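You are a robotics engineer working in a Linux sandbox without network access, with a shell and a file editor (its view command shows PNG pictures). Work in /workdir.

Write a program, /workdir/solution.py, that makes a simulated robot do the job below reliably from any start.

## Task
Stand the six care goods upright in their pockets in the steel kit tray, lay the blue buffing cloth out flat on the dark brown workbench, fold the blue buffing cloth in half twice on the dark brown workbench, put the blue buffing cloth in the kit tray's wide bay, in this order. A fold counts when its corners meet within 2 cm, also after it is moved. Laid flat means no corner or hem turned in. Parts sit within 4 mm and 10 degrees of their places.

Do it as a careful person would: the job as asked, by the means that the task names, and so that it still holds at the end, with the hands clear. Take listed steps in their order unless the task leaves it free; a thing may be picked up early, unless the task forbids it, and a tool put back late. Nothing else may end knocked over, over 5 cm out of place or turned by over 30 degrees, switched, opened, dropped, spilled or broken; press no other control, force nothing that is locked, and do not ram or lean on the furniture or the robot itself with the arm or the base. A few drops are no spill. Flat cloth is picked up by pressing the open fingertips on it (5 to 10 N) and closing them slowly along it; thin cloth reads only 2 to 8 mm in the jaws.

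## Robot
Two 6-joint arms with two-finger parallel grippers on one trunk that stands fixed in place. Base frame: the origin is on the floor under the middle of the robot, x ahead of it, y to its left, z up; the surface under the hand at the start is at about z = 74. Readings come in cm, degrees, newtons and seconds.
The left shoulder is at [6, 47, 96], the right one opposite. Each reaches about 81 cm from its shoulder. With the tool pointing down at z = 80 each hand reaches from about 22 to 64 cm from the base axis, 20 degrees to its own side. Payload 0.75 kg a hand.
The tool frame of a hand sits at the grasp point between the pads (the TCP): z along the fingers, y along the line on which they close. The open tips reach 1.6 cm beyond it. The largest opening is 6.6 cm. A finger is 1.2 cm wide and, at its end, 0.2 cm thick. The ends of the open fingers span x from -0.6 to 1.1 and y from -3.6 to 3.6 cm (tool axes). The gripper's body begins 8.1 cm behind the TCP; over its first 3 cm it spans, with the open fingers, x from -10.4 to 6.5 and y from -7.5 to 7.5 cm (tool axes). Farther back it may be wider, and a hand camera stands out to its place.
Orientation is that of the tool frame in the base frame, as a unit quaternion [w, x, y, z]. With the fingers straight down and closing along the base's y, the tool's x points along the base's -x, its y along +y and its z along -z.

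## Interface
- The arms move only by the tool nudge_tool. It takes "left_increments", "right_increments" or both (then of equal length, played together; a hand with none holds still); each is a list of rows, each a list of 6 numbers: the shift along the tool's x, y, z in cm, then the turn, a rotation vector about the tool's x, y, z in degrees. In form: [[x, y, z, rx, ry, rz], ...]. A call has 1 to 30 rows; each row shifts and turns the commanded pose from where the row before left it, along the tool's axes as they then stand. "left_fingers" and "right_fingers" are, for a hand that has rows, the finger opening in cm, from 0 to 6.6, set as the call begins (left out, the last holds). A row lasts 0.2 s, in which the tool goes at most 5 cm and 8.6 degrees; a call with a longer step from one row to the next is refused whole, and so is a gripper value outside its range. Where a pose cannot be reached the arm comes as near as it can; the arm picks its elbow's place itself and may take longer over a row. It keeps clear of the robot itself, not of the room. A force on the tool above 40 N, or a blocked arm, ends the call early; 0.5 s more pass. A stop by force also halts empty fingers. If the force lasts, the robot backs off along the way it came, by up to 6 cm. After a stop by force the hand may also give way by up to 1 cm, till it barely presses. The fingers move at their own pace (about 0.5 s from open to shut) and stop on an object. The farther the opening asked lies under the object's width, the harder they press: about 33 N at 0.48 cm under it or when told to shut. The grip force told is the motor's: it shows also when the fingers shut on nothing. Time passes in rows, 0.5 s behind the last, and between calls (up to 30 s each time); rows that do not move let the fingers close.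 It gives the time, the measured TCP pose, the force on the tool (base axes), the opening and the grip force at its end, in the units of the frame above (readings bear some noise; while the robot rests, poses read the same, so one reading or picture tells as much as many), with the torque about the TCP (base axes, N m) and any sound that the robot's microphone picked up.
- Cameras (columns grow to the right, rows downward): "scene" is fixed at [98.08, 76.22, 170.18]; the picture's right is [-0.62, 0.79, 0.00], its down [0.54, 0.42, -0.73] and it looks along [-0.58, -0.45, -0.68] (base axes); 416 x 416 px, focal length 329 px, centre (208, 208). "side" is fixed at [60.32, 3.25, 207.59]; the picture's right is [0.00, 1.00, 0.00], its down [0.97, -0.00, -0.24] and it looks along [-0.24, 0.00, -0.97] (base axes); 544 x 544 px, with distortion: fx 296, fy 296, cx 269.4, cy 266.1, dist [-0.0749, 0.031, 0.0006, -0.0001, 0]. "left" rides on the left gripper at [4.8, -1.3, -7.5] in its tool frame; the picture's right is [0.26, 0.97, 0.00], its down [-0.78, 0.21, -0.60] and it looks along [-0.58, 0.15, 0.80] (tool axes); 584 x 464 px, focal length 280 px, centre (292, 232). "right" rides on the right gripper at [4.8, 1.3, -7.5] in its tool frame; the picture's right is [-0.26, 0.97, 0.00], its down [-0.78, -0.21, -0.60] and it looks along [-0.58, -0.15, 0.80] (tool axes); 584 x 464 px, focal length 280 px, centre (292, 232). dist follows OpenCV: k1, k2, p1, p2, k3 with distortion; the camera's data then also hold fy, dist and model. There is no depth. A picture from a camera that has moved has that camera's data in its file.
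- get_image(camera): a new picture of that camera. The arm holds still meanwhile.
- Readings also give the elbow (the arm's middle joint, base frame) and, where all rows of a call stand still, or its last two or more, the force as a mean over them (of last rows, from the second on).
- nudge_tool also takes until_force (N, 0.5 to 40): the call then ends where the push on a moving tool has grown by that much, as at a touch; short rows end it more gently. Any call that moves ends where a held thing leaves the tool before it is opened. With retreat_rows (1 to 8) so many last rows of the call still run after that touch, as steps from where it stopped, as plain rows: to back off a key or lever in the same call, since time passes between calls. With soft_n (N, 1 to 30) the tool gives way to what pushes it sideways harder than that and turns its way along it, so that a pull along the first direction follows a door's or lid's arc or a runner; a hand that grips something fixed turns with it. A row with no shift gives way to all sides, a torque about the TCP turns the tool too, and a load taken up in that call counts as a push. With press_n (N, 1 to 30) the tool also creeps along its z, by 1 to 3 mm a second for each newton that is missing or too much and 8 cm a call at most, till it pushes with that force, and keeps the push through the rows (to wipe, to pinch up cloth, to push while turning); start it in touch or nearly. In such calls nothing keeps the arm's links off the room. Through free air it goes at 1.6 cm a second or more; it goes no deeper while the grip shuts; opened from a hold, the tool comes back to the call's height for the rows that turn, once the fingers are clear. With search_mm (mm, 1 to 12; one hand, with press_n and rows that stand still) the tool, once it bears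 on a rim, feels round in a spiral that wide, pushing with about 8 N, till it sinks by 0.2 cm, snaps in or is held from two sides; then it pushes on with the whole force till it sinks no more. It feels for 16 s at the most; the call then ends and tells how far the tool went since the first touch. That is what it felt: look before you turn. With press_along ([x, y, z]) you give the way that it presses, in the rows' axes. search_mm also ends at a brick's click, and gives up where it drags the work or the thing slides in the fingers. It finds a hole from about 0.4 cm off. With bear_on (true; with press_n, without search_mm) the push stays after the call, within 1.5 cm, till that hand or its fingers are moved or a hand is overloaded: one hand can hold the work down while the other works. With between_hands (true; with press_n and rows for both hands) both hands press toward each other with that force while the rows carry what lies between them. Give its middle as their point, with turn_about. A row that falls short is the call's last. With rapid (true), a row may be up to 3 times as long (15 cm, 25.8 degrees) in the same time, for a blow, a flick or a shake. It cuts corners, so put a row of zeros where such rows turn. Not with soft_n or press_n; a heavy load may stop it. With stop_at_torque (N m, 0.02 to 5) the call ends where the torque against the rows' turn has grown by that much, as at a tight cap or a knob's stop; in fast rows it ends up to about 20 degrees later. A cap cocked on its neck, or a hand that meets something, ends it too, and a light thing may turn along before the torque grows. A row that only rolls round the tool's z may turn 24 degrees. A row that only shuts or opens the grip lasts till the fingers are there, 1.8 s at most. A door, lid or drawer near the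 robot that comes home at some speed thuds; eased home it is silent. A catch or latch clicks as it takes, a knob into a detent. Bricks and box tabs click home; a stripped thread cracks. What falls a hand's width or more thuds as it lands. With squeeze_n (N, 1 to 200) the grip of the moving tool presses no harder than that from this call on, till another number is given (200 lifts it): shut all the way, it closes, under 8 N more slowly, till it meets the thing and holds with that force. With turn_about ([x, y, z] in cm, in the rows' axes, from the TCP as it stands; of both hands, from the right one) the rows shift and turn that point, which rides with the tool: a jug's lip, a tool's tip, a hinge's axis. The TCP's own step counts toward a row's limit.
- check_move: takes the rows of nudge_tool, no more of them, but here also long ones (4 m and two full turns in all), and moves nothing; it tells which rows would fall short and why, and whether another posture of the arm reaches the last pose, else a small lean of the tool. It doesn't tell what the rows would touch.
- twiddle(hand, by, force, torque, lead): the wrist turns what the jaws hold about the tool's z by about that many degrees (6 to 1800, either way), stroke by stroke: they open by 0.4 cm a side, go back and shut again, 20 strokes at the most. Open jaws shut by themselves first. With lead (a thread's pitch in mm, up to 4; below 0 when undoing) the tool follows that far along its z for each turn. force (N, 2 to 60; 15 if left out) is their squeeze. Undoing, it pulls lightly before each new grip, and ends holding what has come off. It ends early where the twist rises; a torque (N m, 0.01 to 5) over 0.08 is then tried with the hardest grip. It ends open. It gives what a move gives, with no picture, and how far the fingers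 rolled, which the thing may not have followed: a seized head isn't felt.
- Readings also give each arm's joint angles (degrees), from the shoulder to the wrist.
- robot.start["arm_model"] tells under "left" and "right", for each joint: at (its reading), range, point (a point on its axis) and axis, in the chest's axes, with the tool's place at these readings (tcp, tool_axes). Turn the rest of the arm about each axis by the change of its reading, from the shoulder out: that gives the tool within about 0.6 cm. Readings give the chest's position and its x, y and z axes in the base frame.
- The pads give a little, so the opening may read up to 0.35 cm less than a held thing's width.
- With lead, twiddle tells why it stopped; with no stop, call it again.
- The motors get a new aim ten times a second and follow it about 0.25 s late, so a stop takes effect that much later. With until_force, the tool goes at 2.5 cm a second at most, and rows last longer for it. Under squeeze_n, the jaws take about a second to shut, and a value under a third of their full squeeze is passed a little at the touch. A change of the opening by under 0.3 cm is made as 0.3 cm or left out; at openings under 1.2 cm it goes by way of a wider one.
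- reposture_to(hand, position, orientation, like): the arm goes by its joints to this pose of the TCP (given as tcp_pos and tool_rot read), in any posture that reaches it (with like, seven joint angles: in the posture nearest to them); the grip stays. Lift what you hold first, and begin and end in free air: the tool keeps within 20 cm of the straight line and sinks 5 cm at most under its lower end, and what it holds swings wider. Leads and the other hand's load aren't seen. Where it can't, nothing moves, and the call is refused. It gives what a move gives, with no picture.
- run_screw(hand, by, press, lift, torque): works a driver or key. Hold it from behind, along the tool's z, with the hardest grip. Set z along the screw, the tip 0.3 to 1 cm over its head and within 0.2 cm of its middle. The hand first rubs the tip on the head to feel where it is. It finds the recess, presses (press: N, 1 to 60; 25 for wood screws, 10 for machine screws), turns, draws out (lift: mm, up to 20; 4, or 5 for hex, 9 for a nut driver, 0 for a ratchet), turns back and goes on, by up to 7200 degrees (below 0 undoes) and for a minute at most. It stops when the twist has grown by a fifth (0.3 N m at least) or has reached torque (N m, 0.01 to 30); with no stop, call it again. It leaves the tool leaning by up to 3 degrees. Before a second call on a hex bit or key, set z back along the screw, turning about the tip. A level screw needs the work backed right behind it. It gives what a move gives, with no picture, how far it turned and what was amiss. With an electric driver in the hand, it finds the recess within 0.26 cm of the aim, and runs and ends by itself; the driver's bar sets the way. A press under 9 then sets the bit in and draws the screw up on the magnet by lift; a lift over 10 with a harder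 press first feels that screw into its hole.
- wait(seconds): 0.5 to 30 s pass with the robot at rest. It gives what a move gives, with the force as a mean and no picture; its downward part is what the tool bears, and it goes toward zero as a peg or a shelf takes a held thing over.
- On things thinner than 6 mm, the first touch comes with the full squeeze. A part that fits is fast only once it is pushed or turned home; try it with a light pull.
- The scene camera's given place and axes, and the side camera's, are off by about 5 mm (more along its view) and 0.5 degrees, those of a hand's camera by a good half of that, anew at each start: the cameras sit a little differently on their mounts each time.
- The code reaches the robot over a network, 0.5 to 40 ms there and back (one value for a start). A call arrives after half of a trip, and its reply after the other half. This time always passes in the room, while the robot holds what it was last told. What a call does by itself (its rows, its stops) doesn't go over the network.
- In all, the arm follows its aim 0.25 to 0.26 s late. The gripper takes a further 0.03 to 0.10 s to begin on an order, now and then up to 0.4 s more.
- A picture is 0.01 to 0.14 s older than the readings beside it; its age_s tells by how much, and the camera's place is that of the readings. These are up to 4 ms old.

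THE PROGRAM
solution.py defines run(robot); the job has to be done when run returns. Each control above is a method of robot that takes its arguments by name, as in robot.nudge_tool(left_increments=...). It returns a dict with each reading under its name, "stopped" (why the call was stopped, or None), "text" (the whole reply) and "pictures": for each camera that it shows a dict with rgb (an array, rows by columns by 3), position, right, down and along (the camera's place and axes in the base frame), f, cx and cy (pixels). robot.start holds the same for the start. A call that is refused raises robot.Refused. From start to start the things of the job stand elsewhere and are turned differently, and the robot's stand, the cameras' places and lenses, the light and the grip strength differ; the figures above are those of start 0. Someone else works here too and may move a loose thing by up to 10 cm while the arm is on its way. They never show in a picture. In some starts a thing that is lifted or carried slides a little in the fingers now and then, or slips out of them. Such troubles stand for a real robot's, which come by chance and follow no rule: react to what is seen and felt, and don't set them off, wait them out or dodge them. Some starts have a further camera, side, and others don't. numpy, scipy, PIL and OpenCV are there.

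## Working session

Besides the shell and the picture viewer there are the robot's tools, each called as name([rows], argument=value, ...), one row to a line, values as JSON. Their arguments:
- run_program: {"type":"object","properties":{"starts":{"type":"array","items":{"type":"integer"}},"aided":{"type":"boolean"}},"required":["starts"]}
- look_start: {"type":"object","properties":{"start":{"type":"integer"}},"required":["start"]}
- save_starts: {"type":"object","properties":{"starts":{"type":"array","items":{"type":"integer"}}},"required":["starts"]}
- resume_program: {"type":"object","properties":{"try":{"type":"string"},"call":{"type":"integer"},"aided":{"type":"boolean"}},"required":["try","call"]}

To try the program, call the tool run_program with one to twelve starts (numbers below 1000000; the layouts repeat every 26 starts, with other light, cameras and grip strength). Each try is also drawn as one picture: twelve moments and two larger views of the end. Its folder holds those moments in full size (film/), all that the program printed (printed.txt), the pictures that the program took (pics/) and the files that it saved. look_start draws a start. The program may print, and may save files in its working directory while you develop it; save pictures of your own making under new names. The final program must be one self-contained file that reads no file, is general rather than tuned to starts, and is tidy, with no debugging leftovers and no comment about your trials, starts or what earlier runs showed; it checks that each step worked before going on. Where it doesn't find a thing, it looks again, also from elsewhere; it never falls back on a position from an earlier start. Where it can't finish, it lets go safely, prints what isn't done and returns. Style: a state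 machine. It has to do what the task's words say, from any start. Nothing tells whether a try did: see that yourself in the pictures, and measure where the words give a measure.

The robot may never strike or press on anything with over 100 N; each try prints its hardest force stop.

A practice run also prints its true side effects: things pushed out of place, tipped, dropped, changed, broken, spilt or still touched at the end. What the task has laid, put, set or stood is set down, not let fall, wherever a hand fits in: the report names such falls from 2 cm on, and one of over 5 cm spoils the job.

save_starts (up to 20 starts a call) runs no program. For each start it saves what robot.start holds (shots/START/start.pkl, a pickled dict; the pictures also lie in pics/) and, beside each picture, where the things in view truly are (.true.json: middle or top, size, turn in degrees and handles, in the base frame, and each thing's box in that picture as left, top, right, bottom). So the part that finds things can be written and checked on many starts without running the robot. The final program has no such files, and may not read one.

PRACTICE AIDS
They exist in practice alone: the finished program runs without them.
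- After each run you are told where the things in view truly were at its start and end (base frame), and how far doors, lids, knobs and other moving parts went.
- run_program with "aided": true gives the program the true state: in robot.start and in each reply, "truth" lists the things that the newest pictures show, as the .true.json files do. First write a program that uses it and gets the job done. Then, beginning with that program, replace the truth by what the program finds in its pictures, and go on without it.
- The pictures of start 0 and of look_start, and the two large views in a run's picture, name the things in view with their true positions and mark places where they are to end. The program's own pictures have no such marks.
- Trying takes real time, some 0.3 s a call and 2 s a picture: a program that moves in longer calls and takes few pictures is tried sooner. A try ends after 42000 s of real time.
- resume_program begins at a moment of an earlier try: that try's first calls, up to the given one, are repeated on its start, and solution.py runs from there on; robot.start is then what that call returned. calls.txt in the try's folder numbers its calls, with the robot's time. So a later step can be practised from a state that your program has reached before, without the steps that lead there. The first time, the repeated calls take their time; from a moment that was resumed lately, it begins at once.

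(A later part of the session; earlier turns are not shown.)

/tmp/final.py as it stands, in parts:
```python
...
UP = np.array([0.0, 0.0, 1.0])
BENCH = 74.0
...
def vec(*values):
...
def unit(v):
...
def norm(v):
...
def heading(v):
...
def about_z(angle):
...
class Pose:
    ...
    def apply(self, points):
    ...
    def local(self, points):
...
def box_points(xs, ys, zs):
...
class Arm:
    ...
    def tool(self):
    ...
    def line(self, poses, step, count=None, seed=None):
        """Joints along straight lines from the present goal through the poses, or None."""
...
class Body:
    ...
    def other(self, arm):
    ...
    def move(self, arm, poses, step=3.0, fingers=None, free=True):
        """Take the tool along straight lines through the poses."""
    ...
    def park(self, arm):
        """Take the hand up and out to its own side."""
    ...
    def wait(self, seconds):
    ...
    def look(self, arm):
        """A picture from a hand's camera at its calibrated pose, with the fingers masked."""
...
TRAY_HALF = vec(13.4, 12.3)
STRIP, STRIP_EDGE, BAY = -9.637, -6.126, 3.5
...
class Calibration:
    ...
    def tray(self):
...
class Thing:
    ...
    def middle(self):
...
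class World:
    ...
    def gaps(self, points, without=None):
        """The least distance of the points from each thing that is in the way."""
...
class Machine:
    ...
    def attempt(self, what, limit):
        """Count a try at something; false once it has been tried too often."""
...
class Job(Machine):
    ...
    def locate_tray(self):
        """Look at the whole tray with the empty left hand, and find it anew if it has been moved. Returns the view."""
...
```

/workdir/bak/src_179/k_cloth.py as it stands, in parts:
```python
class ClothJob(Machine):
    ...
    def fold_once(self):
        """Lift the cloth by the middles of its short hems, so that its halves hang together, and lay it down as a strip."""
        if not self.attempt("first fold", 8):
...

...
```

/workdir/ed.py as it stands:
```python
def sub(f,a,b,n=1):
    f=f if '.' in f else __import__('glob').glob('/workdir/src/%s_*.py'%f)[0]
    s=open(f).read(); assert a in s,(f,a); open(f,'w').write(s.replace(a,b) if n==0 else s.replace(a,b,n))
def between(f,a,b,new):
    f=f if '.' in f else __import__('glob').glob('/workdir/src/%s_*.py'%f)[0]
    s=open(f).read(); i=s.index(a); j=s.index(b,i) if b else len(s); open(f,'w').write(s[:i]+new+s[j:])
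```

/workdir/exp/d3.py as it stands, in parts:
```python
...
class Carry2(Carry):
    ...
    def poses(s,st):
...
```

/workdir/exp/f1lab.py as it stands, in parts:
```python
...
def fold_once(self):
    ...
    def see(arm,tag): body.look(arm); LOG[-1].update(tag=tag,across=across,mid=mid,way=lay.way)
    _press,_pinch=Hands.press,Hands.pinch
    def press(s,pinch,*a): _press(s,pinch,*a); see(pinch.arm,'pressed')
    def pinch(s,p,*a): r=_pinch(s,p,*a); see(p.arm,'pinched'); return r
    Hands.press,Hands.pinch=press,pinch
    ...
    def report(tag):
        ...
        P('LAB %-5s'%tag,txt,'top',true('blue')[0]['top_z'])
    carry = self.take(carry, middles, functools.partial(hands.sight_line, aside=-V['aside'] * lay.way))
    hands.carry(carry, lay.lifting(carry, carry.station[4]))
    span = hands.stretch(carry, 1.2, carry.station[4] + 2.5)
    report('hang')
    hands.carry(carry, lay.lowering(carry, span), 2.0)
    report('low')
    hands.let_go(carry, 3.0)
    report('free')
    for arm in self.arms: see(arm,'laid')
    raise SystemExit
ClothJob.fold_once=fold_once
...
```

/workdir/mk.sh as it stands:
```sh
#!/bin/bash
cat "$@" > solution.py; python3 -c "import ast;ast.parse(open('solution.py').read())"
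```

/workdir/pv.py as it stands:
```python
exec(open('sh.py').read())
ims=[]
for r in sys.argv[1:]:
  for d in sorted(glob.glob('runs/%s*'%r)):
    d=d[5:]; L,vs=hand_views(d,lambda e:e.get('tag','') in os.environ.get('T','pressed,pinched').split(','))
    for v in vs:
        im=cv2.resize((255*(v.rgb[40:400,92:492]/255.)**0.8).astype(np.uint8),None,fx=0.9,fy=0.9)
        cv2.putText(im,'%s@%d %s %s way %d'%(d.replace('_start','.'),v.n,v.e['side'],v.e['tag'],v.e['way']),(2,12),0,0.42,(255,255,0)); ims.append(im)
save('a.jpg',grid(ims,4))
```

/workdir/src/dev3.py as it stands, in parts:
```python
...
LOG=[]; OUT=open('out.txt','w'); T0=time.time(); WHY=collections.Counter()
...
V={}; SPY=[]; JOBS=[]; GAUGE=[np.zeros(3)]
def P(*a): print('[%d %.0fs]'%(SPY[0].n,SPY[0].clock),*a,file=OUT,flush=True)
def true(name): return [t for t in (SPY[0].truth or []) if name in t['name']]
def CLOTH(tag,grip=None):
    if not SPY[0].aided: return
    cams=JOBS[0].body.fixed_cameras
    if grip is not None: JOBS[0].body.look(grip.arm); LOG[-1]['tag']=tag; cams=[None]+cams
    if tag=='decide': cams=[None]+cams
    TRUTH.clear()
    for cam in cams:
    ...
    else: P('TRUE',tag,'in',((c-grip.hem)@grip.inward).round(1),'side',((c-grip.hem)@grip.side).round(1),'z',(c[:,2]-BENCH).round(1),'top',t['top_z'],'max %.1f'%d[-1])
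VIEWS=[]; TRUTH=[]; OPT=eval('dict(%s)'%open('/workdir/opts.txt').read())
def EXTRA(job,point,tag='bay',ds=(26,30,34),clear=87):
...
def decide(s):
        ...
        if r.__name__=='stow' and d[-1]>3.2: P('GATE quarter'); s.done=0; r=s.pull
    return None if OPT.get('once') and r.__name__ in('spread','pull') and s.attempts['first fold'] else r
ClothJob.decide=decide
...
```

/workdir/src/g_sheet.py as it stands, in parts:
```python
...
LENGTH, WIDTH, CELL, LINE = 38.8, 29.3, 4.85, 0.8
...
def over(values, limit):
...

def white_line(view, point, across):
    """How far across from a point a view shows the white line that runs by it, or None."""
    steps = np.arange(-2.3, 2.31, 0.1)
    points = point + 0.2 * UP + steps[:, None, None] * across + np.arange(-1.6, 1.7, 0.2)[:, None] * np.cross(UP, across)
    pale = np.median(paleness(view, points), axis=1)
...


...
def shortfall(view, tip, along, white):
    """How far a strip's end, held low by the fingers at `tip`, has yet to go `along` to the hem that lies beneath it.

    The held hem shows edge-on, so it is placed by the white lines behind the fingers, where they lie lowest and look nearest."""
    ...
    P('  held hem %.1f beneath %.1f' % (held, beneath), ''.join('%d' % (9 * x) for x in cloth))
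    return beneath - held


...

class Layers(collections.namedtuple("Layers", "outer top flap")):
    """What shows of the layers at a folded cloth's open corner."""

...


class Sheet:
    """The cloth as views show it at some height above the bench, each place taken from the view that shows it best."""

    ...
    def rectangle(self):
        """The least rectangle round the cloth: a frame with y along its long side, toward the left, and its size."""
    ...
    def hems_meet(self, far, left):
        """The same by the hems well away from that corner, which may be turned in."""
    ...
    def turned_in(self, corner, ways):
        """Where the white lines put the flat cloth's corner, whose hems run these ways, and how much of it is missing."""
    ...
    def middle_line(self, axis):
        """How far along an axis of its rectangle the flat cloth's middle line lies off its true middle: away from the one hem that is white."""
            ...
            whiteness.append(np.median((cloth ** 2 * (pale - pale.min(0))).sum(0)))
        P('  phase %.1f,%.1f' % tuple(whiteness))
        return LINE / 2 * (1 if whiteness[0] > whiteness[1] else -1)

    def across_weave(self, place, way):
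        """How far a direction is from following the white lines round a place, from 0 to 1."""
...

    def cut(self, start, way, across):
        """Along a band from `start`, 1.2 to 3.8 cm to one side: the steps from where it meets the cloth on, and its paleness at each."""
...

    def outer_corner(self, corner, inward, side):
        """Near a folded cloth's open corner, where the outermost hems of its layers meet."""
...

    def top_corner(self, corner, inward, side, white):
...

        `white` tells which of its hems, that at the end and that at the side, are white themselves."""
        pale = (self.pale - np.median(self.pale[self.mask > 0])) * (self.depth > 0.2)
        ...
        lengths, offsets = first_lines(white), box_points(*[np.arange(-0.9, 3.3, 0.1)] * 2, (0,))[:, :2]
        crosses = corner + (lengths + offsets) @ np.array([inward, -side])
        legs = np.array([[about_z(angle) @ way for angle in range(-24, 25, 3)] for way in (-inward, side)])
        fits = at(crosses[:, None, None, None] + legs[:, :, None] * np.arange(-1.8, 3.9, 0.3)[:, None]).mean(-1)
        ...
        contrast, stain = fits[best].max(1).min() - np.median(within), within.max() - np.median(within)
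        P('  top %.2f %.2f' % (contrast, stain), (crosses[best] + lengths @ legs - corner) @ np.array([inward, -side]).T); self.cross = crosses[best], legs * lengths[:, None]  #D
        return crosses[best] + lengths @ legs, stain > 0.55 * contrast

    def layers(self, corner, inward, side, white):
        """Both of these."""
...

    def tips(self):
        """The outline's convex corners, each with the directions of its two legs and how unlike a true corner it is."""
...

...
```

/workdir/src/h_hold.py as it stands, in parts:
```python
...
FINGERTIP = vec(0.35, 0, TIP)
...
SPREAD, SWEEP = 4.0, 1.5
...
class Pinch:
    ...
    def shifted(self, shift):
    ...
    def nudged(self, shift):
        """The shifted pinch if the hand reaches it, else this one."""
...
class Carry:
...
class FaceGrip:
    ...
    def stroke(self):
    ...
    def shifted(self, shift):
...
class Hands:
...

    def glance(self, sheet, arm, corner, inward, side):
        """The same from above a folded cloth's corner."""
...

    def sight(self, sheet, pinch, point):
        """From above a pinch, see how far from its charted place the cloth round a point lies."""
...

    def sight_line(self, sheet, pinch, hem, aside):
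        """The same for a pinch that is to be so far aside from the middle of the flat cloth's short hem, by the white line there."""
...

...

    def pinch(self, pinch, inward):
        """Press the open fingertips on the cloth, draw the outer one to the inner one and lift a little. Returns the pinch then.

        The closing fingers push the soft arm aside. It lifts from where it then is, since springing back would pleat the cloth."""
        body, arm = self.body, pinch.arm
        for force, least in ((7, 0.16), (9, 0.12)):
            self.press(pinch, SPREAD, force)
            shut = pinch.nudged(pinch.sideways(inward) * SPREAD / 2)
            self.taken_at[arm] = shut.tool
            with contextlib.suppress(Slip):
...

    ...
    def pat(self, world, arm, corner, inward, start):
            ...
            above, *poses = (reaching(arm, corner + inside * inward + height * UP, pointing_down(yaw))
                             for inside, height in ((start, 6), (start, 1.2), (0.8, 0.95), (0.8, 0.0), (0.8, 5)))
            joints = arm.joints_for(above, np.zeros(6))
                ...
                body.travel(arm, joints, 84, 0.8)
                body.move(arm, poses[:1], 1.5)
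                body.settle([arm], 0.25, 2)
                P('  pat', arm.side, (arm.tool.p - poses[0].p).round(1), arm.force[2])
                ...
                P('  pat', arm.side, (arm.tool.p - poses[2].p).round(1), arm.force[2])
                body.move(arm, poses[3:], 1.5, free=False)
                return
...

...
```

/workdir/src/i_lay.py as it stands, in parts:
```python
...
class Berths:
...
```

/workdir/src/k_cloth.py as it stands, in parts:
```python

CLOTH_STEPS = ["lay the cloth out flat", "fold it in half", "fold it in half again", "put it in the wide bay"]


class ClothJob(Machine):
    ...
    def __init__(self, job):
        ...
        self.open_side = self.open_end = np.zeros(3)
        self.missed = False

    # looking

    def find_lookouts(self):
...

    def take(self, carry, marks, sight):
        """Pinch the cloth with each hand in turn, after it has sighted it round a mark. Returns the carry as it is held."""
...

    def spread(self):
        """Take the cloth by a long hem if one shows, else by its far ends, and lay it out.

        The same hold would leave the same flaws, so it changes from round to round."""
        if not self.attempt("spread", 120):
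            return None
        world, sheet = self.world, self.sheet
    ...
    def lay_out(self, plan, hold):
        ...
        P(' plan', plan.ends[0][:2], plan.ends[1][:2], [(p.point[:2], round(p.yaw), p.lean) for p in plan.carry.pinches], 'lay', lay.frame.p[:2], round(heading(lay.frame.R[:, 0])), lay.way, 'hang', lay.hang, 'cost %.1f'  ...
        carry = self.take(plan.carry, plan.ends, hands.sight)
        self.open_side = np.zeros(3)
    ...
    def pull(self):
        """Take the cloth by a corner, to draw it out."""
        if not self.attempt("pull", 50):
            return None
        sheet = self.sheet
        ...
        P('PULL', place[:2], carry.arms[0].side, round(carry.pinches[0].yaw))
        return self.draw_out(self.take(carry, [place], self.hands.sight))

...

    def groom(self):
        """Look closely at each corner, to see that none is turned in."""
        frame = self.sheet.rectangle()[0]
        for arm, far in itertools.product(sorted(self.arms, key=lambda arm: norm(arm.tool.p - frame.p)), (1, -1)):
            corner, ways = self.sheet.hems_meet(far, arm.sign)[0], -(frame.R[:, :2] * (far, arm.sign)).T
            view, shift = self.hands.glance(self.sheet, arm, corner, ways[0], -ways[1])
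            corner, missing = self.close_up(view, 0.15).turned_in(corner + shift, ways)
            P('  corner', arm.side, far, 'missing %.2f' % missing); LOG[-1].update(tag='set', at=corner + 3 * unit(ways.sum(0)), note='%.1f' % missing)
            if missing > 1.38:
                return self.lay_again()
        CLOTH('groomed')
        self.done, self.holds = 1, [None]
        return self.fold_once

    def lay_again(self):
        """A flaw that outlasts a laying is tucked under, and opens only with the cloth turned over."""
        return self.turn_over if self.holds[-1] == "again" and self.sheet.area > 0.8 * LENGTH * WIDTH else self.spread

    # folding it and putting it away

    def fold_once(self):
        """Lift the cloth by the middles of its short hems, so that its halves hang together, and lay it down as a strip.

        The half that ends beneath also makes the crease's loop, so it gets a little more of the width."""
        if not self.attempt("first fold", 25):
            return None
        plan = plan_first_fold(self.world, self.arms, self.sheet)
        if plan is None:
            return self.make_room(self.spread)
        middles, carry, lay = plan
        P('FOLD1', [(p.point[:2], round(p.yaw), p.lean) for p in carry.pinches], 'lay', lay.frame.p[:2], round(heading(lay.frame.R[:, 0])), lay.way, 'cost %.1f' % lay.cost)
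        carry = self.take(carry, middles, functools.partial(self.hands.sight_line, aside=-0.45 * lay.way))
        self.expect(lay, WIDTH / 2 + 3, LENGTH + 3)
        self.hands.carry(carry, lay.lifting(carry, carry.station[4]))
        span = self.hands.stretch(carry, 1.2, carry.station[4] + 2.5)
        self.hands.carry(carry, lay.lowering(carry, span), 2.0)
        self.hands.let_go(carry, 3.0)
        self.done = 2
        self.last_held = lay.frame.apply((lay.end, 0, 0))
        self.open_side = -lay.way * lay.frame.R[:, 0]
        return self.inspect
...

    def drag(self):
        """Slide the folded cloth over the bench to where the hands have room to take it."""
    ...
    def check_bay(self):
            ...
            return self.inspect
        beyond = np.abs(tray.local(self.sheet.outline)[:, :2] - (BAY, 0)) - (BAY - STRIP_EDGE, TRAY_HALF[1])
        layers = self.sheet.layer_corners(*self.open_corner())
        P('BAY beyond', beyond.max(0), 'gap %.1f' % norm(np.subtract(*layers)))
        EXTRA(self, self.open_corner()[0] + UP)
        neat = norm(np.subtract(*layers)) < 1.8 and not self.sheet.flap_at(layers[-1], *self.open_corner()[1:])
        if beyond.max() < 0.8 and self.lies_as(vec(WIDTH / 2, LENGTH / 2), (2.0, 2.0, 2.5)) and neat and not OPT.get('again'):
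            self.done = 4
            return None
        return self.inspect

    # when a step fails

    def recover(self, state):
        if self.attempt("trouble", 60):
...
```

```bash
cd /workdir
python3 - <<'EOF'
from ed import *
sub('g','''def white_line(view, point, across):
    """How far across from a point a view shows the white line that runs by it, or None."""
    steps = np.arange(-2.3, 2.31, 0.1)
    points = point + 0.2 * UP + steps''','''def white_line(view, point, across, reach):
    """How far across from a point a view shows the white line that runs by it within reach, or None."""
    steps = np.arange(-reach, reach + 0.01, 0.1)
    points = point + steps''')
between('h','    def sight_line(','    def press(','''    def sight_middle(self, sheet, pinch, hem):
        """The same for a pinch that is to be at the middle of the flat cloth's short hem, by the white line there."""
        view, shift = self.look_for(sheet, pinch.arm, pinch.lookout_joints, hem, 17.0)
        return shift + sheet.to_middle(view, pinch.point + shift + 0.7 * unit(pinch.point - hem) + 0.2 * UP, 2.3)

''')
sub('g','''    def across_weave(''','''    def to_middle(self, view, point, reach):
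        """The step from a point to the middle of the flat cloth's width, as far as a view shows the line there within reach."""
        across = self.rectangle()[0].R[:, 0]
        point = point - across * V.get('aim', 0)  #D
        return across * (white_line(view, point + self.middle_line(0) * across, across, reach) or 0.0)

    def across_weave(''')
sub('h','''    def pinch(self, pinch, inward):
        """Press the open fingertips on the cloth, draw the outer one to the inner one and lift a little. Returns the pinch then.
''','''    def centre(self, sheet, pinch, force):
        """Set the pressed fingertips anew until they are seen to stand evenly astride the flat cloth's middle. Returns the pinch then."""
        for _ in range(3):
            shift = sheet.to_middle(self.body.look(pinch.arm), pinch.arm.tool.apply(FINGERTIP), 1.2)
            P('  centre', shift[:2].round(2))
            if norm(shift) < V.get('tol', 0.25):
                break
            pinch = pinch.nudged(shift)
            self.press(pinch, SPREAD, force)
        return pinch

    def pinch(self, pinch, inward, halved=None):
        """Press the open fingertips on the cloth, draw the outer one to the inner one and lift a little. Returns the pinch then.
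''')
sub('h','''            self.press(pinch, SPREAD, force)
            shut = ''','''            self.press(pinch, SPREAD, force)
            pinch = self.centre(halved, pinch, force) if halved else pinch
            shut = ''')
between('k','    def take(','    def spread(','''    def take(self, carry, marks, halving=False):
        """Pinch the cloth with each hand in turn, after it has sighted it round a mark. Returns the carry as it is held."""
        pinches, sight = {}, self.hands.sight_middle if halving else self.hands.sight
        order = sorted(zip(carry.pinches, marks), key=lambda pair: norm(pair[0].arm.tool.p - pair[0].point))
        self.body.park(self.body.other(order[0][0].arm))
        for pinch, mark in order:
            inward = (carry.middle if carry.behind is None else carry.behind) - pinch.point
            pinches[pinch.arm] = self.hands.pinch(pinch.shifted(sight(self.sheet, pinch, mark)), inward, self.sheet if halving else None)
        return Carry([pinches[arm] for arm in carry.arms], carry.behind)

''')
sub('k','self.take(plan.carry, plan.ends, hands.sight)','self.take(plan.carry, plan.ends)')
sub('k','self.take(carry, [place], self.hands.sight)','self.take(carry, [place])')
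sub('k','self.take(carry, middles, functools.partial(self.hands.sight_line, aside=-0.45 * lay.way))','self.take(carry, middles, halving=True)')
sub('k','''lay it down as a strip.

        The half that ends beneath also makes the crease's loop, so it gets a little more of the width."""''','''lay it down as a strip."""''')
f='exp/f1lab.py'
sub(f,"    def press(s,pinch,*a): _press(s,pinch,*a); see(pinch.arm,'pressed')\n","    press=_press; V['aim']=V['aside']*lay.way; V['tol']=0.12\n")
sub(f,"functools.partial(hands.sight_line, aside=-V['aside'] * lay.way)","True")
sub(f,"    report('hang')\n","")
sub(f,"    report('low')\n","")
sub(f,"    for arm in self.arms: see(arm,'laid')\n","")
EOF
grep -n "aside=\|aside)" bak/src_182/[hk]*.py | head
```

```text
bak/src_182/h_hold.py:271:    def sight_line(self, sheet, pinch, hem, aside):
bak/src_182/h_hold.py:276:        return shift + across * (aside if line is None else line - sheet.middle_line(0) + aside)
bak/src_182/k_cloth.py:235:        carry = self.take(carry, middles, functools.partial(self.hands.sight_line, aside=-0.45 * lay.way))
```

```bash
cd /workdir && sed -i "s/V\['aim'\]=V\['aside'\]\*lay.way/V['aim']=-V['aside']*lay.way/" exp/f1lab.py && printf 'aside=0.45,spread=4.9\naside=-0.45,spread=4.9\naside=-0.45\naside=0.45' > variants.txt; ./mk.sh src/[a-k]_*.py src/dev3.py exp/f1lab.py
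```

```text
(no output)
```

resume_program(try="183_start113", call=185, aided=true)

```text
start 113: the program ran to its end; ended at 394 s after 43 calls; force stops 0; side effects: none; picture: runs/188_start113/film.png
truly, at the start (base frame, cm): steel kit tray middle [37.7, 30.6, 75.4], turned -90.0 degrees; polish bottle middle [58.1, 51.8, 78.4], turned -51.0 degrees; wax jar middle [66.2, 19.2, 76.0], turned 170.0 degrees; buffing bar middle [59.6, 37.8, 77.1], turned -96.0 degrees; buffing bar middle [75.8, 47.4, 77.1], turned 123.0 degrees; scouring block middle [58.9, 43.6, 76.3], turned 135.0 degrees; hand brush middle [54.4, 17.9, 76.5], turned -58.0 degrees; blue buffing cloth middle [44.3, -0.5, 76.3], its own corners [[46.8, -5.8, 74.1], [55.5, -4.8, 74.1], [48.4, -5.8, 78.7], [31.8, 4.2, 74.1]], 21% lying open; dark brown workbench top [60.0, -20.5, 74.0], turned -90.0 degrees; kit tray's wide bay top [37.6, 27.1, 74.4], turned -90.0 degrees
truly, at the end (base frame, cm): steel kit tray middle [37.7, 30.6, 75.4], turned -90.0 degrees; polish bottle middle [58.1, 51.8, 78.4], turned -51.0 degrees; wax jar middle [66.2, 19.2, 76.0], turned 170.0 degrees; buffing bar middle [59.6, 37.8, 77.1], turned -96.0 degrees; buffing bar middle [75.8, 47.4, 77.1], turned 123.0 degrees; scouring block middle [58.9, 43.6, 76.3], turned 135.0 degrees; hand brush middle [54.4, 17.9, 76.5], turned -58.0 degrees; blue buffing cloth middle [35.6, -23.5, 74.3], its own corners [[40.4, -3.1, 74.3], [40.6, -3.2, 74.5], [44.4, -42.6, 74.1], [43.6, -42.7, 74.1]], 51% lying open; dark brown workbench top [60.0, -20.5, 74.0], turned -90.0 degrees; kit tray's wide bay top [37.6, 27.1, 74.4], turned -90.0 degrees; polishing cloth middle [59.3, -58.2, 74.1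], its own corners [[50.4, -51.0, 74.2], [52.1, -66.6, 74.1], [67.8, -65.2, 74.1], [66.1, -49.6, 74.1]], 100% lying open
```

resume_program(try="183_start113", call=185, aided=true)

```text
start 113: the program ran to its end; ended at 382 s after 30 calls; force stops 0; side effects: none; picture: runs/189_start113/film.png
truly, at the start (base frame, cm): steel kit tray middle [37.7, 30.6, 75.4], turned -90.0 degrees; polish bottle middle [58.1, 51.8, 78.4], turned -51.0 degrees; wax jar middle [66.2, 19.2, 76.0], turned 170.0 degrees; buffing bar middle [59.6, 37.8, 77.1], turned -96.0 degrees; buffing bar middle [75.8, 47.4, 77.1], turned 123.0 degrees; scouring block middle [58.9, 43.6, 76.3], turned 135.0 degrees; hand brush middle [54.4, 17.9, 76.5], turned -58.0 degrees; blue buffing cloth middle [44.3, -0.5, 76.3], its own corners [[46.8, -5.8, 74.1], [55.5, -4.8, 74.1], [48.4, -5.8, 78.7], [31.8, 4.2, 74.1]], 21% lying open; dark brown workbench top [60.0, -20.5, 74.0], turned -90.0 degrees; kit tray's wide bay top [37.6, 27.1, 74.4], turned -90.0 degrees
truly, at the end (base frame, cm): steel kit tray middle [37.7, 30.6, 75.4], turned -90.0 degrees; polish bottle middle [58.1, 51.8, 78.4], turned -51.0 degrees; wax jar middle [66.2, 19.2, 76.0], turned 170.0 degrees; buffing bar middle [59.6, 37.8, 77.1], turned -96.0 degrees; buffing bar middle [75.8, 47.4, 77.1], turned 123.0 degrees; scouring block middle [58.9, 43.6, 76.3], turned 135.0 degrees; hand brush middle [54.4, 17.9, 76.5], turned -58.0 degrees; blue buffing cloth middle [34.9, -23.8, 74.3], its own corners [[38.6, -3.3, 74.3], [40.8, -3.9, 74.2], [43.4, -43.1, 74.1], [42.2, -42.8, 74.1]], 51% lying open; dark brown workbench top [60.0, -20.5, 74.0], turned -90.0 degrees; kit tray's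 wide bay top [37.6, 27.1, 74.4], turned -90.0 degrees; polishing cloth middle [59.3, -58.2, 74.1], its own corners [[50.4, -51.0, 74.2], [52.1, -66.6, 74.1], [67.8, -65.2, 74.1], [66.1, -49.6, 74.1]], 100% lying open
```

resume_program(try="183_start113", call=185, aided=true)

```text
start 113: the program ran to its end; ended at 383 s after 27 calls; force stops 0; side effects: none; picture: runs/190_start113/film.png
truly, at the start (base frame, cm): steel kit tray middle [37.7, 30.6, 75.4], turned -90.0 degrees; polish bottle middle [58.1, 51.8, 78.4], turned -51.0 degrees; wax jar middle [66.2, 19.2, 76.0], turned 170.0 degrees; buffing bar middle [59.6, 37.8, 77.1], turned -96.0 degrees; buffing bar middle [75.8, 47.4, 77.1], turned 123.0 degrees; scouring block middle [58.9, 43.6, 76.3], turned 135.0 degrees; hand brush middle [54.4, 17.9, 76.5], turned -58.0 degrees; blue buffing cloth middle [44.3, -0.5, 76.3], its own corners [[46.8, -5.8, 74.1], [55.5, -4.8, 74.1], [48.4, -5.8, 78.7], [31.8, 4.2, 74.1]], 21% lying open; dark brown workbench top [60.0, -20.5, 74.0], turned -90.0 degrees; kit tray's wide bay top [37.6, 27.1, 74.4], turned -90.0 degrees
truly, at the end (base frame, cm): steel kit tray middle [37.7, 30.6, 75.4], turned -90.0 degrees; polish bottle middle [58.1, 51.8, 78.4], turned -51.0 degrees; wax jar middle [66.2, 19.2, 76.0], turned 170.0 degrees; buffing bar middle [59.6, 37.8, 77.1], turned -96.0 degrees; buffing bar middle [75.8, 47.4, 77.1], turned 123.0 degrees; scouring block middle [58.9, 43.6, 76.3], turned 135.0 degrees; hand brush middle [54.4, 17.9, 76.5], turned -58.0 degrees; blue buffing cloth middle [35.3, -23.7, 74.4], its own corners [[38.8, -3.6, 74.1], [40.6, -3.5, 74.1], [44.6, -42.7, 74.1], [42.2, -40.3, 74.1]],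 52% lying open; dark brown workbench top [60.0, -20.5, 74.0], turned -90.0 degrees; kit tray's wide bay top [37.6, 27.1, 74.4], turned -90.0 degrees; polishing cloth middle [59.3, -58.2, 74.1], its own corners [[50.4, -51.0, 74.2], [52.1, -66.6, 74.1], [67.8, -65.2, 74.1], [66.1, -49.6, 74.1]], 100% lying open
```

```bash
cd /workdir; grep -h "VARIANT\|LAB\|pinched\|centre\|real\|TROUB" runs/18[89]_*/out.txt runs/190_*/out.txt | cut -c1-200; python3 pv.py 188_ 189_ 190_
```

```text
[185 341s] VARIANT aside=0.45,spread=4.9
[194 350s]   centre [-0.24 -0.  ]
[198 354s]   centre [0.14 0.  ]
[202 357s]   centre [-0.19 -0.  ]
[207 363s]   pinched left 0.27 [ 0.01 -0.14]
[213 372s]   centre [0.24 0.  ]
[216 374s]   centre [-0.05 -0.  ]
[218 378s]   pinched right 0.2 [-0.13  0.06]
[228 394s] LAB free   | L side -0.2 end  0.1 dz  0.2 z 0.3 0.5 gap 0.3 | R side -0.8 end  0.0 dz -0.0 z 0.1 0.1 gap 0.8 top 75.5
[228 394s] real 151.9804491996765
[185 341s] VARIANT aside=-0.45,spread=4.9
[193 350s]   centre [-0.04 -0.  ]
[195 352s]   pinched left 0.26 [-0.14 -0.05]
[201 360s]   centre [0.35 0.01]
[204 363s]   centre [0.04 0.  ]
[206 366s]   pinched right 0.26 [-0.03 -0.01]
[215 382s] LAB free   | L side -2.1 end  0.8 dz -0.1 z 0.3 0.2 gap 2.3 | R side -1.2 end -0.4 dz -0.0 z 0.1 0.1 gap 1.2 top 76.4
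[215 382s] real 119.08691549301147
[185 341s] VARIANT aside=-0.45
[192 349s]   centre [0.05 0.  ]
[194 351s]   pinched left 0.26 [-0.17 -0.1 ]
[201 360s]   centre [0.05 0.  ]
[203 368s]   pinched right 0.24 [0.12 0.22]
[212 382s] LAB free   | L side -1.8 end  0.1 dz -0.0 z 0.1 0.1 gap 1.8 | R side -2.1 end -2.6 dz -0.0 z 0.1 0.1 gap 3.4 top 76.5
[212 382s] real 108.4114294052124
```

```bash
cd /workdir && python3 - <<'EOF'
from ed import *
between('g','    def to_middle(','    def across_weave(','''    def to_middle(self, aside, view, point, reach):
        """The step from a point to so far aside from the middle of the flat cloth's width, if a view shows the line there within reach."""
        across = self.rectangle()[0].R[:, 0]
        return across * (white_line(view, point + (self.middle_line(0) - aside) * across, across, reach) or 0.0)

''')
sub('g','''    P('  phase %.1f,%.1f' % tuple(whiteness))
''','''''')
sub('g','''            return LINE / 2 * (1 if''','''        return LINE / 2 * (1 if''')
sub('g','''to the hem that lies beneath it.
''','''to the hem beneath it; None if that is hidden.
''')
sub('g','    return beneath - held\n','    return beneath - held if beneath > 1.5 else None\n')
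between('h','    def sight_middle(','    def press(','''    def sight_line(self, sheet, pinch, hem, guide):
        """The same for a pinch on the flat cloth's short hem, which `guide` leads to its place beside a white line."""
        view, shift = self.look_for(sheet, pinch.arm, pinch.lookout_joints, hem, 17.0)
        return shift + guide(view, pinch.point + shift + 0.7 * unit(pinch.point - hem) + 0.2 * UP, 2.3)

''')
between('h','    def centre(','        The closing fingers push','''    def press_astride(self, pinch, force, guide):
        """Set the fingertips down, and again until `guide` sees them in their place. Returns the pinch then."""
        self.press(pinch, CELL, force)
        for _ in range(3):
            shift = guide(self.body.look(pinch.arm), pinch.arm.tool.apply(FINGERTIP), 1.3)
            P('  centre', shift[:2].round(2))
            if norm(shift) < 0.22:
                break
            pinch = pinch.nudged(0.8 * shift)
            self.press(pinch, CELL, force)
        return pinch

    def pinch(self, pinch, inward, guide=None):
        """Press the open fingertips on the cloth, draw the outer one to the inner one and lift a little. Returns the pinch then.

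''')
sub('h','''            self.press(pinch, SPREAD, force)
            pinch = self.centre(halved, pinch, force) if halved else pinch
''','''            if guide:
                pinch = self.press_astride(pinch, force, guide)
            else:
                self.press(pinch, SPREAD, force)
''')
between('h','    def glance(','    def sight(','''    def over_corner(self, arm, corner, inward, side, clear=82.0):
        """Joints from which a hand sees the cloth's corner well."""
        steps = np.arange(-2.5, 9, 1.4)
        return self.overlook(arm, corner + box_points(steps, steps, (0,))[:, :2] @ np.array([inward, -side]), clear)

    def glance(self, sheet, arm, corner, inward, side):
        """Look from above the cloth's corner. Returns the view and how far from its charted place it shows it."""
        self.body.park(self.body.other(arm))
        return self.look_for(sheet, arm, self.over_corner(arm, corner, inward, side), corner, 6.0)

''')
between('k','    def take(','    def spread(','''    def take(self, carry, marks, guide=None):
        """Pinch the cloth with each hand in turn, after it has sighted it round a mark. Returns the carry as it is held."""
        hands, pinches = self.hands, {}
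        order = sorted(zip(carry.pinches, marks), key=lambda pair: norm(pair[0].arm.tool.p - pair[0].point))
        self.body.park(self.body.other(order[0][0].arm))
        for pinch, mark in order:
            inward = (carry.middle if carry.behind is None else carry.behind) - pinch.point
            shift = hands.sight_line(self.sheet, pinch, mark, guide) if guide else hands.sight(self.sheet, pinch, mark)
            pinches[pinch.arm] = hands.pinch(pinch.shifted(shift), inward, guide)
        return Carry([pinches[arm] for arm in carry.arms], carry.behind)

''')
sub('k','''        if not self.attempt("spread", 120):
''','''        if not self.attempt("laying", LAYINGS):
''',0)
sub('k','''        if not self.attempt("pull", 50):
''','''        if not self.attempt("laying", LAYINGS):
''')
sub('k','''"put it in the wide bay"]
''','''"put it in the wide bay"]
LAYINGS = 120
''')
sub('k','''        self.missed = False

    # looking
''','''        self.white = self.covered = None

    def tries(self, step):
        """Count a try at a step. Returns how many there have been since the cloth was last laid out."""
        self.attempts[step, self.attempts["laying"]] += 1
        return self.attempts[step, self.attempts["laying"]]

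    # looking
''')
between('k','    def groom(','    def drag(','''    def groom(self):
        """Look closely at each corner, to see that none is turned in. Those with one white hem curl most readily, and get a pat."""
        sheet, hands = self.sheet, self.hands
        frame = sheet.rectangle()[0]
        for arm, far in itertools.product(sorted(self.arms, key=lambda arm: norm(arm.tool.p - frame.p)), (1, -1)):
            corner, ways = sheet.hems_meet(far, arm.sign)[0], -(frame.R[:, :2] * (far, arm.sign)).T
            view, shift = hands.glance(sheet, arm, corner, ways[0], -ways[1])
            corner, missing = self.close_up(view, 0.15).turned_in(corner + shift, ways)
            P('  corner', arm.side, far, 'missing %.2f' % missing); LOG[-1].update(tag='set', at=corner + 3 * unit(ways.sum(0)), note='%.1f' % missing)
            if missing < 2.4 and (missing > 0.9 or sheet.white_hems(far, arm.sign).sum() == 1):
                hands.pat(self.world, arm, corner, unit(ways.sum(0)), 2.9)
                if missing > 0.9:
                    missing = self.close_up(hands.look_from(arm, view.q), 0.15).turned_in(corner, ways)[1]
                    P('  corner', arm.side, far, 'patted %.2f' % missing); LOG[-1].update(tag='set', at=corner + 3 * unit(ways.sum(0)), note='%.1f' % missing)
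            if missing > 1.2:
                return self.lay_again()
        CLOTH('groomed')
        self.done, self.holds = 1, [None]
        return self.fold_once

    def lay_again(self):
        """A flaw that outlasts layings is tucked under, and opens only with the cloth turned over; failing that, begin afresh."""
        share = self.sheet.area / (LENGTH * WIDTH)
        in_a_row = lambda *kinds: len(list(itertools.takewhile(kinds.__contains__, reversed(self.holds))))
        if in_a_row("hem", "again", "over") >= 9:
            return self.pull
        return self.turn_over if share > 0.8 and in_a_row("again") >= (1 if share > 0.93 else 3) else self.spread

    # folding it and putting it away

    def fold_once(self):
        """Lift the cloth by the middles of its short hems, so that its halves hang together, and lay it down as a strip.

        The half that ends beneath also makes the crease's loop, so it gets a little more of the width."""
        plan = self.tries("first fold") <= 3 and plan_first_fold(self.world, self.arms, self.sheet)
        if not plan:
            return self.make_room(self.spread)
        middles, carry, lay = plan
        P('FOLD1', [(p.point[:2], round(p.yaw), p.lean) for p in carry.pinches], 'lay', lay.frame.p[:2], round(heading(lay.frame.R[:, 0])), lay.way, 'cost %.1f' % lay.cost)
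        carry = self.take(carry, middles, functools.partial(self.sheet.to_middle, -0.22 * lay.way))
        self.expect(lay, WIDTH / 2 + 3, LENGTH + 3)
        self.hands.carry(carry, lay.lifting(carry, carry.station[4]))
        span = self.hands.stretch(carry, 1.2, carry.station[4] + 2.5)
        self.hands.carry(carry, lay.lowering(carry, span), 2.0)
        self.hands.let_go(carry, 3.0)
        self.done, self.white = 2, self.sheet.white_hems(-lay.way, 1)
        self.last_held = lay.frame.apply((lay.end, 0, 0))
        self.open_side = -lay.way * lay.frame.R[:, 0]
        return self.inspect

    def fold_again(self):
        """Take the strip's right end by its faces and turn it over onto the left end, looking at the corners there before and after."""
        sheet, hands, arm = self.sheet, self.hands, self.right
        frame = sheet.rectangle()[0]
        far = np.sign(frame.R[:, 0] @ self.open_side)
        side, corners = far * frame.R[:, 0], [sheet.corner(far, left)[0] for left in (-1, 1)]
        grip = self.tries("second fold") <= 3 and plan_second_fold(self.world, arm, corners, side)
        if not grip:
            return self.make_room(self.spread)
        ways = np.array([-grip.inward, -side])
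        view, shift = hands.glance(sheet, arm, corners[1], -grip.inward, side)
        LOG[-1].update(tag='before', white=self.white, ways=ways, at=corners[1] + shift)
        lower = self.close_up(view, 0.35).layers(corners[1] + shift, ways, self.white)
        LAYERS('before', lower, ways)  #D
        if not lower.meet_within(1.8):
            self.done = 0
            return self.spread
        grip = hands.take_by_faces(sheet, grip, 0.12)
        self.done, self.open_end, self.white = 0, grip.inward, ~self.white
        self.turn_end_over(grip, corners[1] + shift)
        self.expected = self.expected[(self.expected - frame.p) @ grip.inward > -2]
        upper = self.settle_corner(arm, view.q, lower.outer, ways, 0.6)
        self.covered = over(ways @ (lower.top - upper.top), (0.3, 0.0))
        P('FOLD2 covered', self.covered, 'gaps', upper.gaps)
        if upper.meet_within(2.2, self.covered) and norm(self.covered) < 1.8:
            self.done = 3
        return self.inspect

    def turn_end_over(self, grip, corner):
        """Bring the strip's held end down short of the corner at its other end, see how far it has yet to go, and lay it there."""
        arm, along = grip.arm, unit(corner - grip.corner)
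        corner = corner - 2.2 * along
        self.body.move(arm, folding_over(grip, corner)[0], 2.0, free=False)
        rest = shortfall(self.body.look(arm), arm.tool.apply(FINGERTIP), along, self.white)
        LOG[-1].update(tag='fly short', target=(corner + 2.2 * along, -along, grip.side), white=self.white); P('  rest', rest); CLOTH('short', grip, False)
        rest = 1.5 if rest is None else np.clip(1.1 * rest - 0.3, -0.5, 4.0)
        laying, leaving = folding_over(grip, corner + rest * along)
        self.hands.lay_down(arm, [laying[-1].shifted(np.clip(rest, 0, 2.4) * (0.5 * UP - 0.3 * along)), laying[-1]], leaving)

    def settle_corner(self, arm, joints, corner, ways, height):
        """Pat down the top corner of the folded cloth, which lies so high. Returns its layers as the hand then sees them from these joints."""
        see = lambda: self.close_up(self.hands.look_from(arm, joints), height).layers(corner, ways, self.white)
        layers = see()
        LOG[-1].update(tag='after', white=self.white, ways=ways, at=corner); LAYERS('laid', layers, ways)
        if norm(layers.gaps) < 3:
            self.hands.pat(self.world, arm, layers.top + height * UP, unit(ways.sum(0)), 4.5 if layers.flap else 2.9)
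            layers = see()
            LOG[-1].update(tag='after', white=self.white, ways=ways, at=corner); LAYERS('patted', layers, ways)
        return layers

    def open_corner(self):
        """The folded cloth's open corner, the direction from its open end inward, and that toward its open side."""
        frame = self.sheet.rectangle()[0]
        far, left = np.sign(frame.R[:, 0] @ self.open_side), np.sign(frame.R[:, 1] @ self.open_end)
        return self.sheet.corner(far, left)[0], -left * frame.R[:, 1], far * frame.R[:, 0]

    def stow(self):
        """Take the folded cloth by its faces near its open corner and lay it in the bay. The grip changes from try to try."""
        body, hands, arm = self.body, self.hands, self.left
        tries = self.tries("stow")
        if tries > 6:
            return self.make_room(self.pull)
        self.job.locate_tray()
        (corner, inward, side), (inset, deeper) = self.open_corner(), ((5.1, 0.3), (5.5, 0.0), (5.9, 0.6))[tries % 3]
        found = tries != 4 and plan_stowing_cloth(self.world, self.arms, corner + deeper * inward, inward, side, inset)
        if not found:
            return self.drag
        grip, plan = found
        P('STOW', grip.corner[:2], grip.facing, grip.askew, grip.stroker.side, grip.stroke.lean, 'chi', np.cross(grip.side, grip.inward)[2])
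        grip = hands.take_by_faces(self.sheet, grip, 0.335)
        self.done = 0
        body.move(arm, plan.carrying, 2.5, free=False)
        body.wait(1.0)
        P('  opening', arm.opening)
        hands.lay_down(arm, plan.laying, plan.leaving)
        self.open_side, self.open_end = (about_z(plan.spin) @ way for way in (self.open_side, self.open_end))
        return self.check_bay

''')
between('k','''        beyond = np.abs(tray.local(''','    # when a step fails','''        beyond = np.abs(tray.local(self.sheet.outline)[:, :2] - (BAY, 0)) - (BAY - STRIP_EDGE, TRAY_HALF[1])
        P('BAY beyond', beyond.max(0))
        if beyond.max() < 0.8 and self.lies_as(vec(WIDTH / 2, LENGTH / 2), (2.0, 2.0, 2.5)):
            corner, inward, side = self.open_corner()
            joints = self.hands.over_corner(self.left, corner + UP, inward, side, 86)
            layers = self.settle_corner(self.left, joints, corner, np.array([inward, -side]), 1.0)
            P('NEAT', layers.meet_within(1.5 + 0.5 * self.attempts["laying"] / LAYINGS, self.covered))
            if layers.meet_within(1.5 + 0.5 * self.attempts["laying"] / LAYINGS, self.covered) and not OPT.get('again'):
                self.done = 4
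                return None
        return self.inspect

''')
between('g','class Layers(','class Sheet:','''class Layers(collections.namedtuple("Layers", "outer top gaps flap")):
    """What shows at a folded cloth's open corner: where its outermost hems meet, its top corner, and their gaps along each hem."""

    def meet_within(self, gap, covered=0.0):
        """Whether the corners are that close, if the top layer hides others that lie so far within it."""
        return norm(np.maximum(self.gaps, covered)) < gap and not self.flap


''')
between('g','    def outer_corner(','        `white` tells','''    def outer_corner(self, corner, ways):
        """Near a folded cloth's open corner, whose long and short hems run these ways, where the outermost of them meet."""
        for way, across in (ways, ways[::-1], ways):
            corner = corner + way * (self.cut(corner, way, across)[0][0] - 0.05)
        return corner

    def top_corner(self, corner, ways, white):
        """Near there, where the first cross of white lines puts the top layer's corner, and whether it is folded over instead.

''')
sub('g','(lengths + offsets) @ np.array([inward, -side])','(lengths + offsets) @ ways')
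sub('g','for way in (-inward, side)])','for way in -ways])')
sub('g',"@ np.array([inward, -side]).T); self.cross","@ ways.T); self.cross")
between('g','    def layers(','    def tips(','''    def layers(self, corner, ways, white):
        """Both of these."""
        outer = self.outer_corner(corner, ways)
        top, flap = self.top_corner(outer, ways, white)
        return Layers(outer, top, ways @ (top - outer), flap)

''')
sub('g','''    def to_middle(''','''    def white_hems(self, far, left):
        """Whether the short and the long hem are white at a corner of the flat cloth, given by signs."""
        return np.array([left * self.middle_line(1) < 0, far * self.middle_line(0) < 0])

    def to_middle(''')
f='src/dev3.py'
sub(f,"def CLOTH(tag,grip=None):","def CLOTH(tag,grip=None,look=True):")
sub(f,"    if grip is not None: JOBS[0].body.look(grip.arm); LOG[-1]['tag']=tag; cams=[None]+cams\n    if tag=='decide': cams=[None]+cams\n","    if tag.startswith(('arch','shut')) and not OPT.get('deep'): return P(' ',tag)\n    if grip is not None and look: JOBS[0].body.look(grip.arm); LOG[-1]['tag']=tag\n    if tag in('decide','FINAL') or grip is not None: cams=[None]+cams\n")
sub(f,"VIEWS=[];",'''def LAYERS(tag,l,ways):
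    txt='LAYERS %-6s est %s %.1f %s'%(tag,l.gaps.round(1),norm(l.gaps),'FLAP'*int(l.flap))
    if true('blue'):
        c=np.array(true('blue')[0]['own_corners'])+GAUGE[0]; k=np.argsort(np.linalg.norm(c-l.outer,axis=1))[:2] if tag=='before' else range(4); k=sorted(k); c=c[k]; e=(c-l.outer)@ways.T
        txt+=' | true %s end %s side %s z %s max %.1f'%(list(k),e[:,0].round(1),e[:,1].round(1),(c[:,2]-BENCH).round(1),spatial.distance.pdist(c).max())
    P(txt)
VIEWS=[];''')
EOF
sed -n '/def middle_line/,/def white_hems/p' src/g_sheet.py; cat tl.py
```

```text
    def middle_line(self, axis):
        """How far along an axis of its rectangle the flat cloth's middle line lies off its true middle: away from the one hem that is white."""
        (frame, size), whiteness = self.rectangle(), []
        for side in (-1, 1):
            steps = side * (size[axis] / 2 + np.arange(-2.6, 0.6, 0.1))
            cells = BENCH_CHART.cells(frame.p + steps[:, None, None] * frame.R[:, axis] + np.arange(-11, 12, 0.5)[:, None] * frame.R[:, 1 - axis])
            cloth, pale = sample(self.likeness, cells), sample(self.pale, cells)
            whiteness.append(np.median((cloth ** 2 * (pale - pale.min(0))).sum(0)))
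        return LINE / 2 * (1 if whiteness[0] > whiteness[1] else -1)

    def white_hems(self, far, left):
# tl.py RUN: compact timeline
import sys,glob,re
for d in sorted(glob.glob('runs/%s*'%sys.argv[1])):
    out=[]
    for l in open(d+'/out.txt',errors='ignore'):
        m=re.match(r'\[(\d+) (\d+)s\] +(.*)',l)
        if not m: continue
        n,t=m[1],m[3]
        if t.startswith('TRUE decide open'): w=t.split(); out.append('(%s)'%w[3][1:] if w[3]<'1' else '(1)')
        elif t.startswith('plan '): out.append('%s@%s'%(t.split()[-1],n))
        elif t.startswith('PULL'): out.append('pull@'+n)
        elif t.startswith('KEPT chart_bench'): out.append('CLOTH@'+n)
        elif t.startswith('PLAN'): out.append(t.split()[1]+t.split()[2][0].upper())
        elif t.startswith('corner'): out.append(t.split()[-1][:3])
        elif t.startswith('TRUE groomed'): out.append('[flat %s]'%t.split()[3])
        elif t.startswith('FOLD1'): out.append('\n   F1@'+n+' way'+t.split()[-3])
        elif t.startswith('FOLD2 gap'): out.append('gap'+t.split()[2])
        elif t.startswith('flap') and float(t.split()[1])>0.15: out.append('flap'+t.split()[1])
        elif t.startswith('FOLD2'): out.append('F2@'+n)
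        elif t.startswith('TRUE shut'): out.append('shut'+t.split()[2])
        elif t.startswith(('TRUE free','TRUE FINAL')): out.append('[true %s]'%t.split()[-1])
        elif t.startswith('STOW'): out.append('STOW@'+n)
        elif t.startswith('DRAG'): out.append('DRAG@'+n)
        elif t.startswith('BAY'): out.append(re.sub(' +',' ',t))
        elif t.startswith(('TROUBLE','STOPPED','REFUSED')): out.append('{%s:%s}'%(n,t[8:70]))
        elif t.startswith(('END','real','TIME')): out.append(t[:50])
        if t.startswith('TRUE decide open') and 0.45<float(t.split()[3])<0.6 and 'F1' in ''.join(out[-2:]): out.append('g'+'/'.join(t.split('gaps')[1].strip(' [').split()[:2]))
    print('==',d[5:],' '.join(out))
```

```bash
cd /workdir && python3 - <<'EOF'
from ed import *
sub('h','((start, 6), (start, 1.2), (0.8, 0.95), (0.8, 0.0), (0.8, 5))','((start, 10), (start, 1.2), (0.8, 0.95), (0.8, 0.0), (0.8, 10))')
sub('h','''                body.move(arm, poses[:1], 1.5)
''','''                body.move(arm, poses[:1], 2.0)
''')
sub('h','body.move(arm, poses[3:], 1.5, free=False)','body.move(arm, poses[3:], 2.0, free=False)')
sub('src/dev3.py',"and s.attempts['first fold'] else r","and any(k[0]=='first fold' for k in s.attempts) else r")
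sub('src/dev3.py',"r.__name__ in('spread','pull') and any","r.__name__ in('spread','pull','turn_over') and any")
EOF
echo "goods=0,gate=0,again=0,real=1,once=1" > opts.txt; printf 'x=0' > variants.txt; ./mk.sh src/[a-k]_*.py src/dev3.py; python3 strip.py /tmp/s.py | tail
```

```text
3528 lines; longest 158 ; over 140: 20
```

resume_program(try="183_start113", call=185, aided=true)

```text
start 113: the program ran to its end; ended at 479 s after 79 calls; force stops 0; side effects: none; picture: runs/191_start113/film.png
truly, at the start (base frame, cm): steel kit tray middle [37.7, 30.6, 75.4], turned -90.0 degrees; polish bottle middle [58.1, 51.8, 78.4], turned -51.0 degrees; wax jar middle [66.2, 19.2, 76.0], turned 170.0 degrees; buffing bar middle [59.6, 37.8, 77.1], turned -96.0 degrees; buffing bar middle [75.8, 47.4, 77.1], turned 123.0 degrees; scouring block middle [58.9, 43.6, 76.3], turned 135.0 degrees; hand brush middle [54.4, 17.9, 76.5], turned -58.0 degrees; blue buffing cloth middle [44.3, -0.5, 76.3], its own corners [[46.8, -5.8, 74.1], [55.5, -4.8, 74.1], [48.4, -5.8, 78.7], [31.8, 4.2, 74.1]], 21% lying open; dark brown workbench top [60.0, -20.5, 74.0], turned -90.0 degrees; kit tray's wide bay top [37.6, 27.1, 74.4], turned -90.0 degrees
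truly, at the end (base frame, cm): steel kit tray middle [37.7, 30.6, 75.4], turned -90.0 degrees; polish bottle middle [58.1, 51.8, 78.4], turned -51.0 degrees; wax jar middle [66.2, 19.2, 76.0], turned 170.0 degrees; buffing bar middle [59.6, 37.8, 77.1], turned -96.0 degrees; buffing bar middle [75.8, 47.4, 77.1], turned 123.0 degrees; scouring block middle [58.9, 43.6, 76.3], turned 135.0 degrees; hand brush middle [54.4, 17.9, 76.5], turned -58.0 degrees; blue buffing cloth middle [35.3, -12.6, 74.4], its own corners [[40.4, -1.9, 74.1], [40.5, -1.9, 74.5], [41.0, -2.0, 74.6], [40.5, -3.6, 74.7]], 27% lying open; dark brown workbench top [60.0, -20.5, 74.0], turned -90.0 degrees; kit tray's wide bay top [37.6, 27.1, 74.4], turned -90.0 degrees
```

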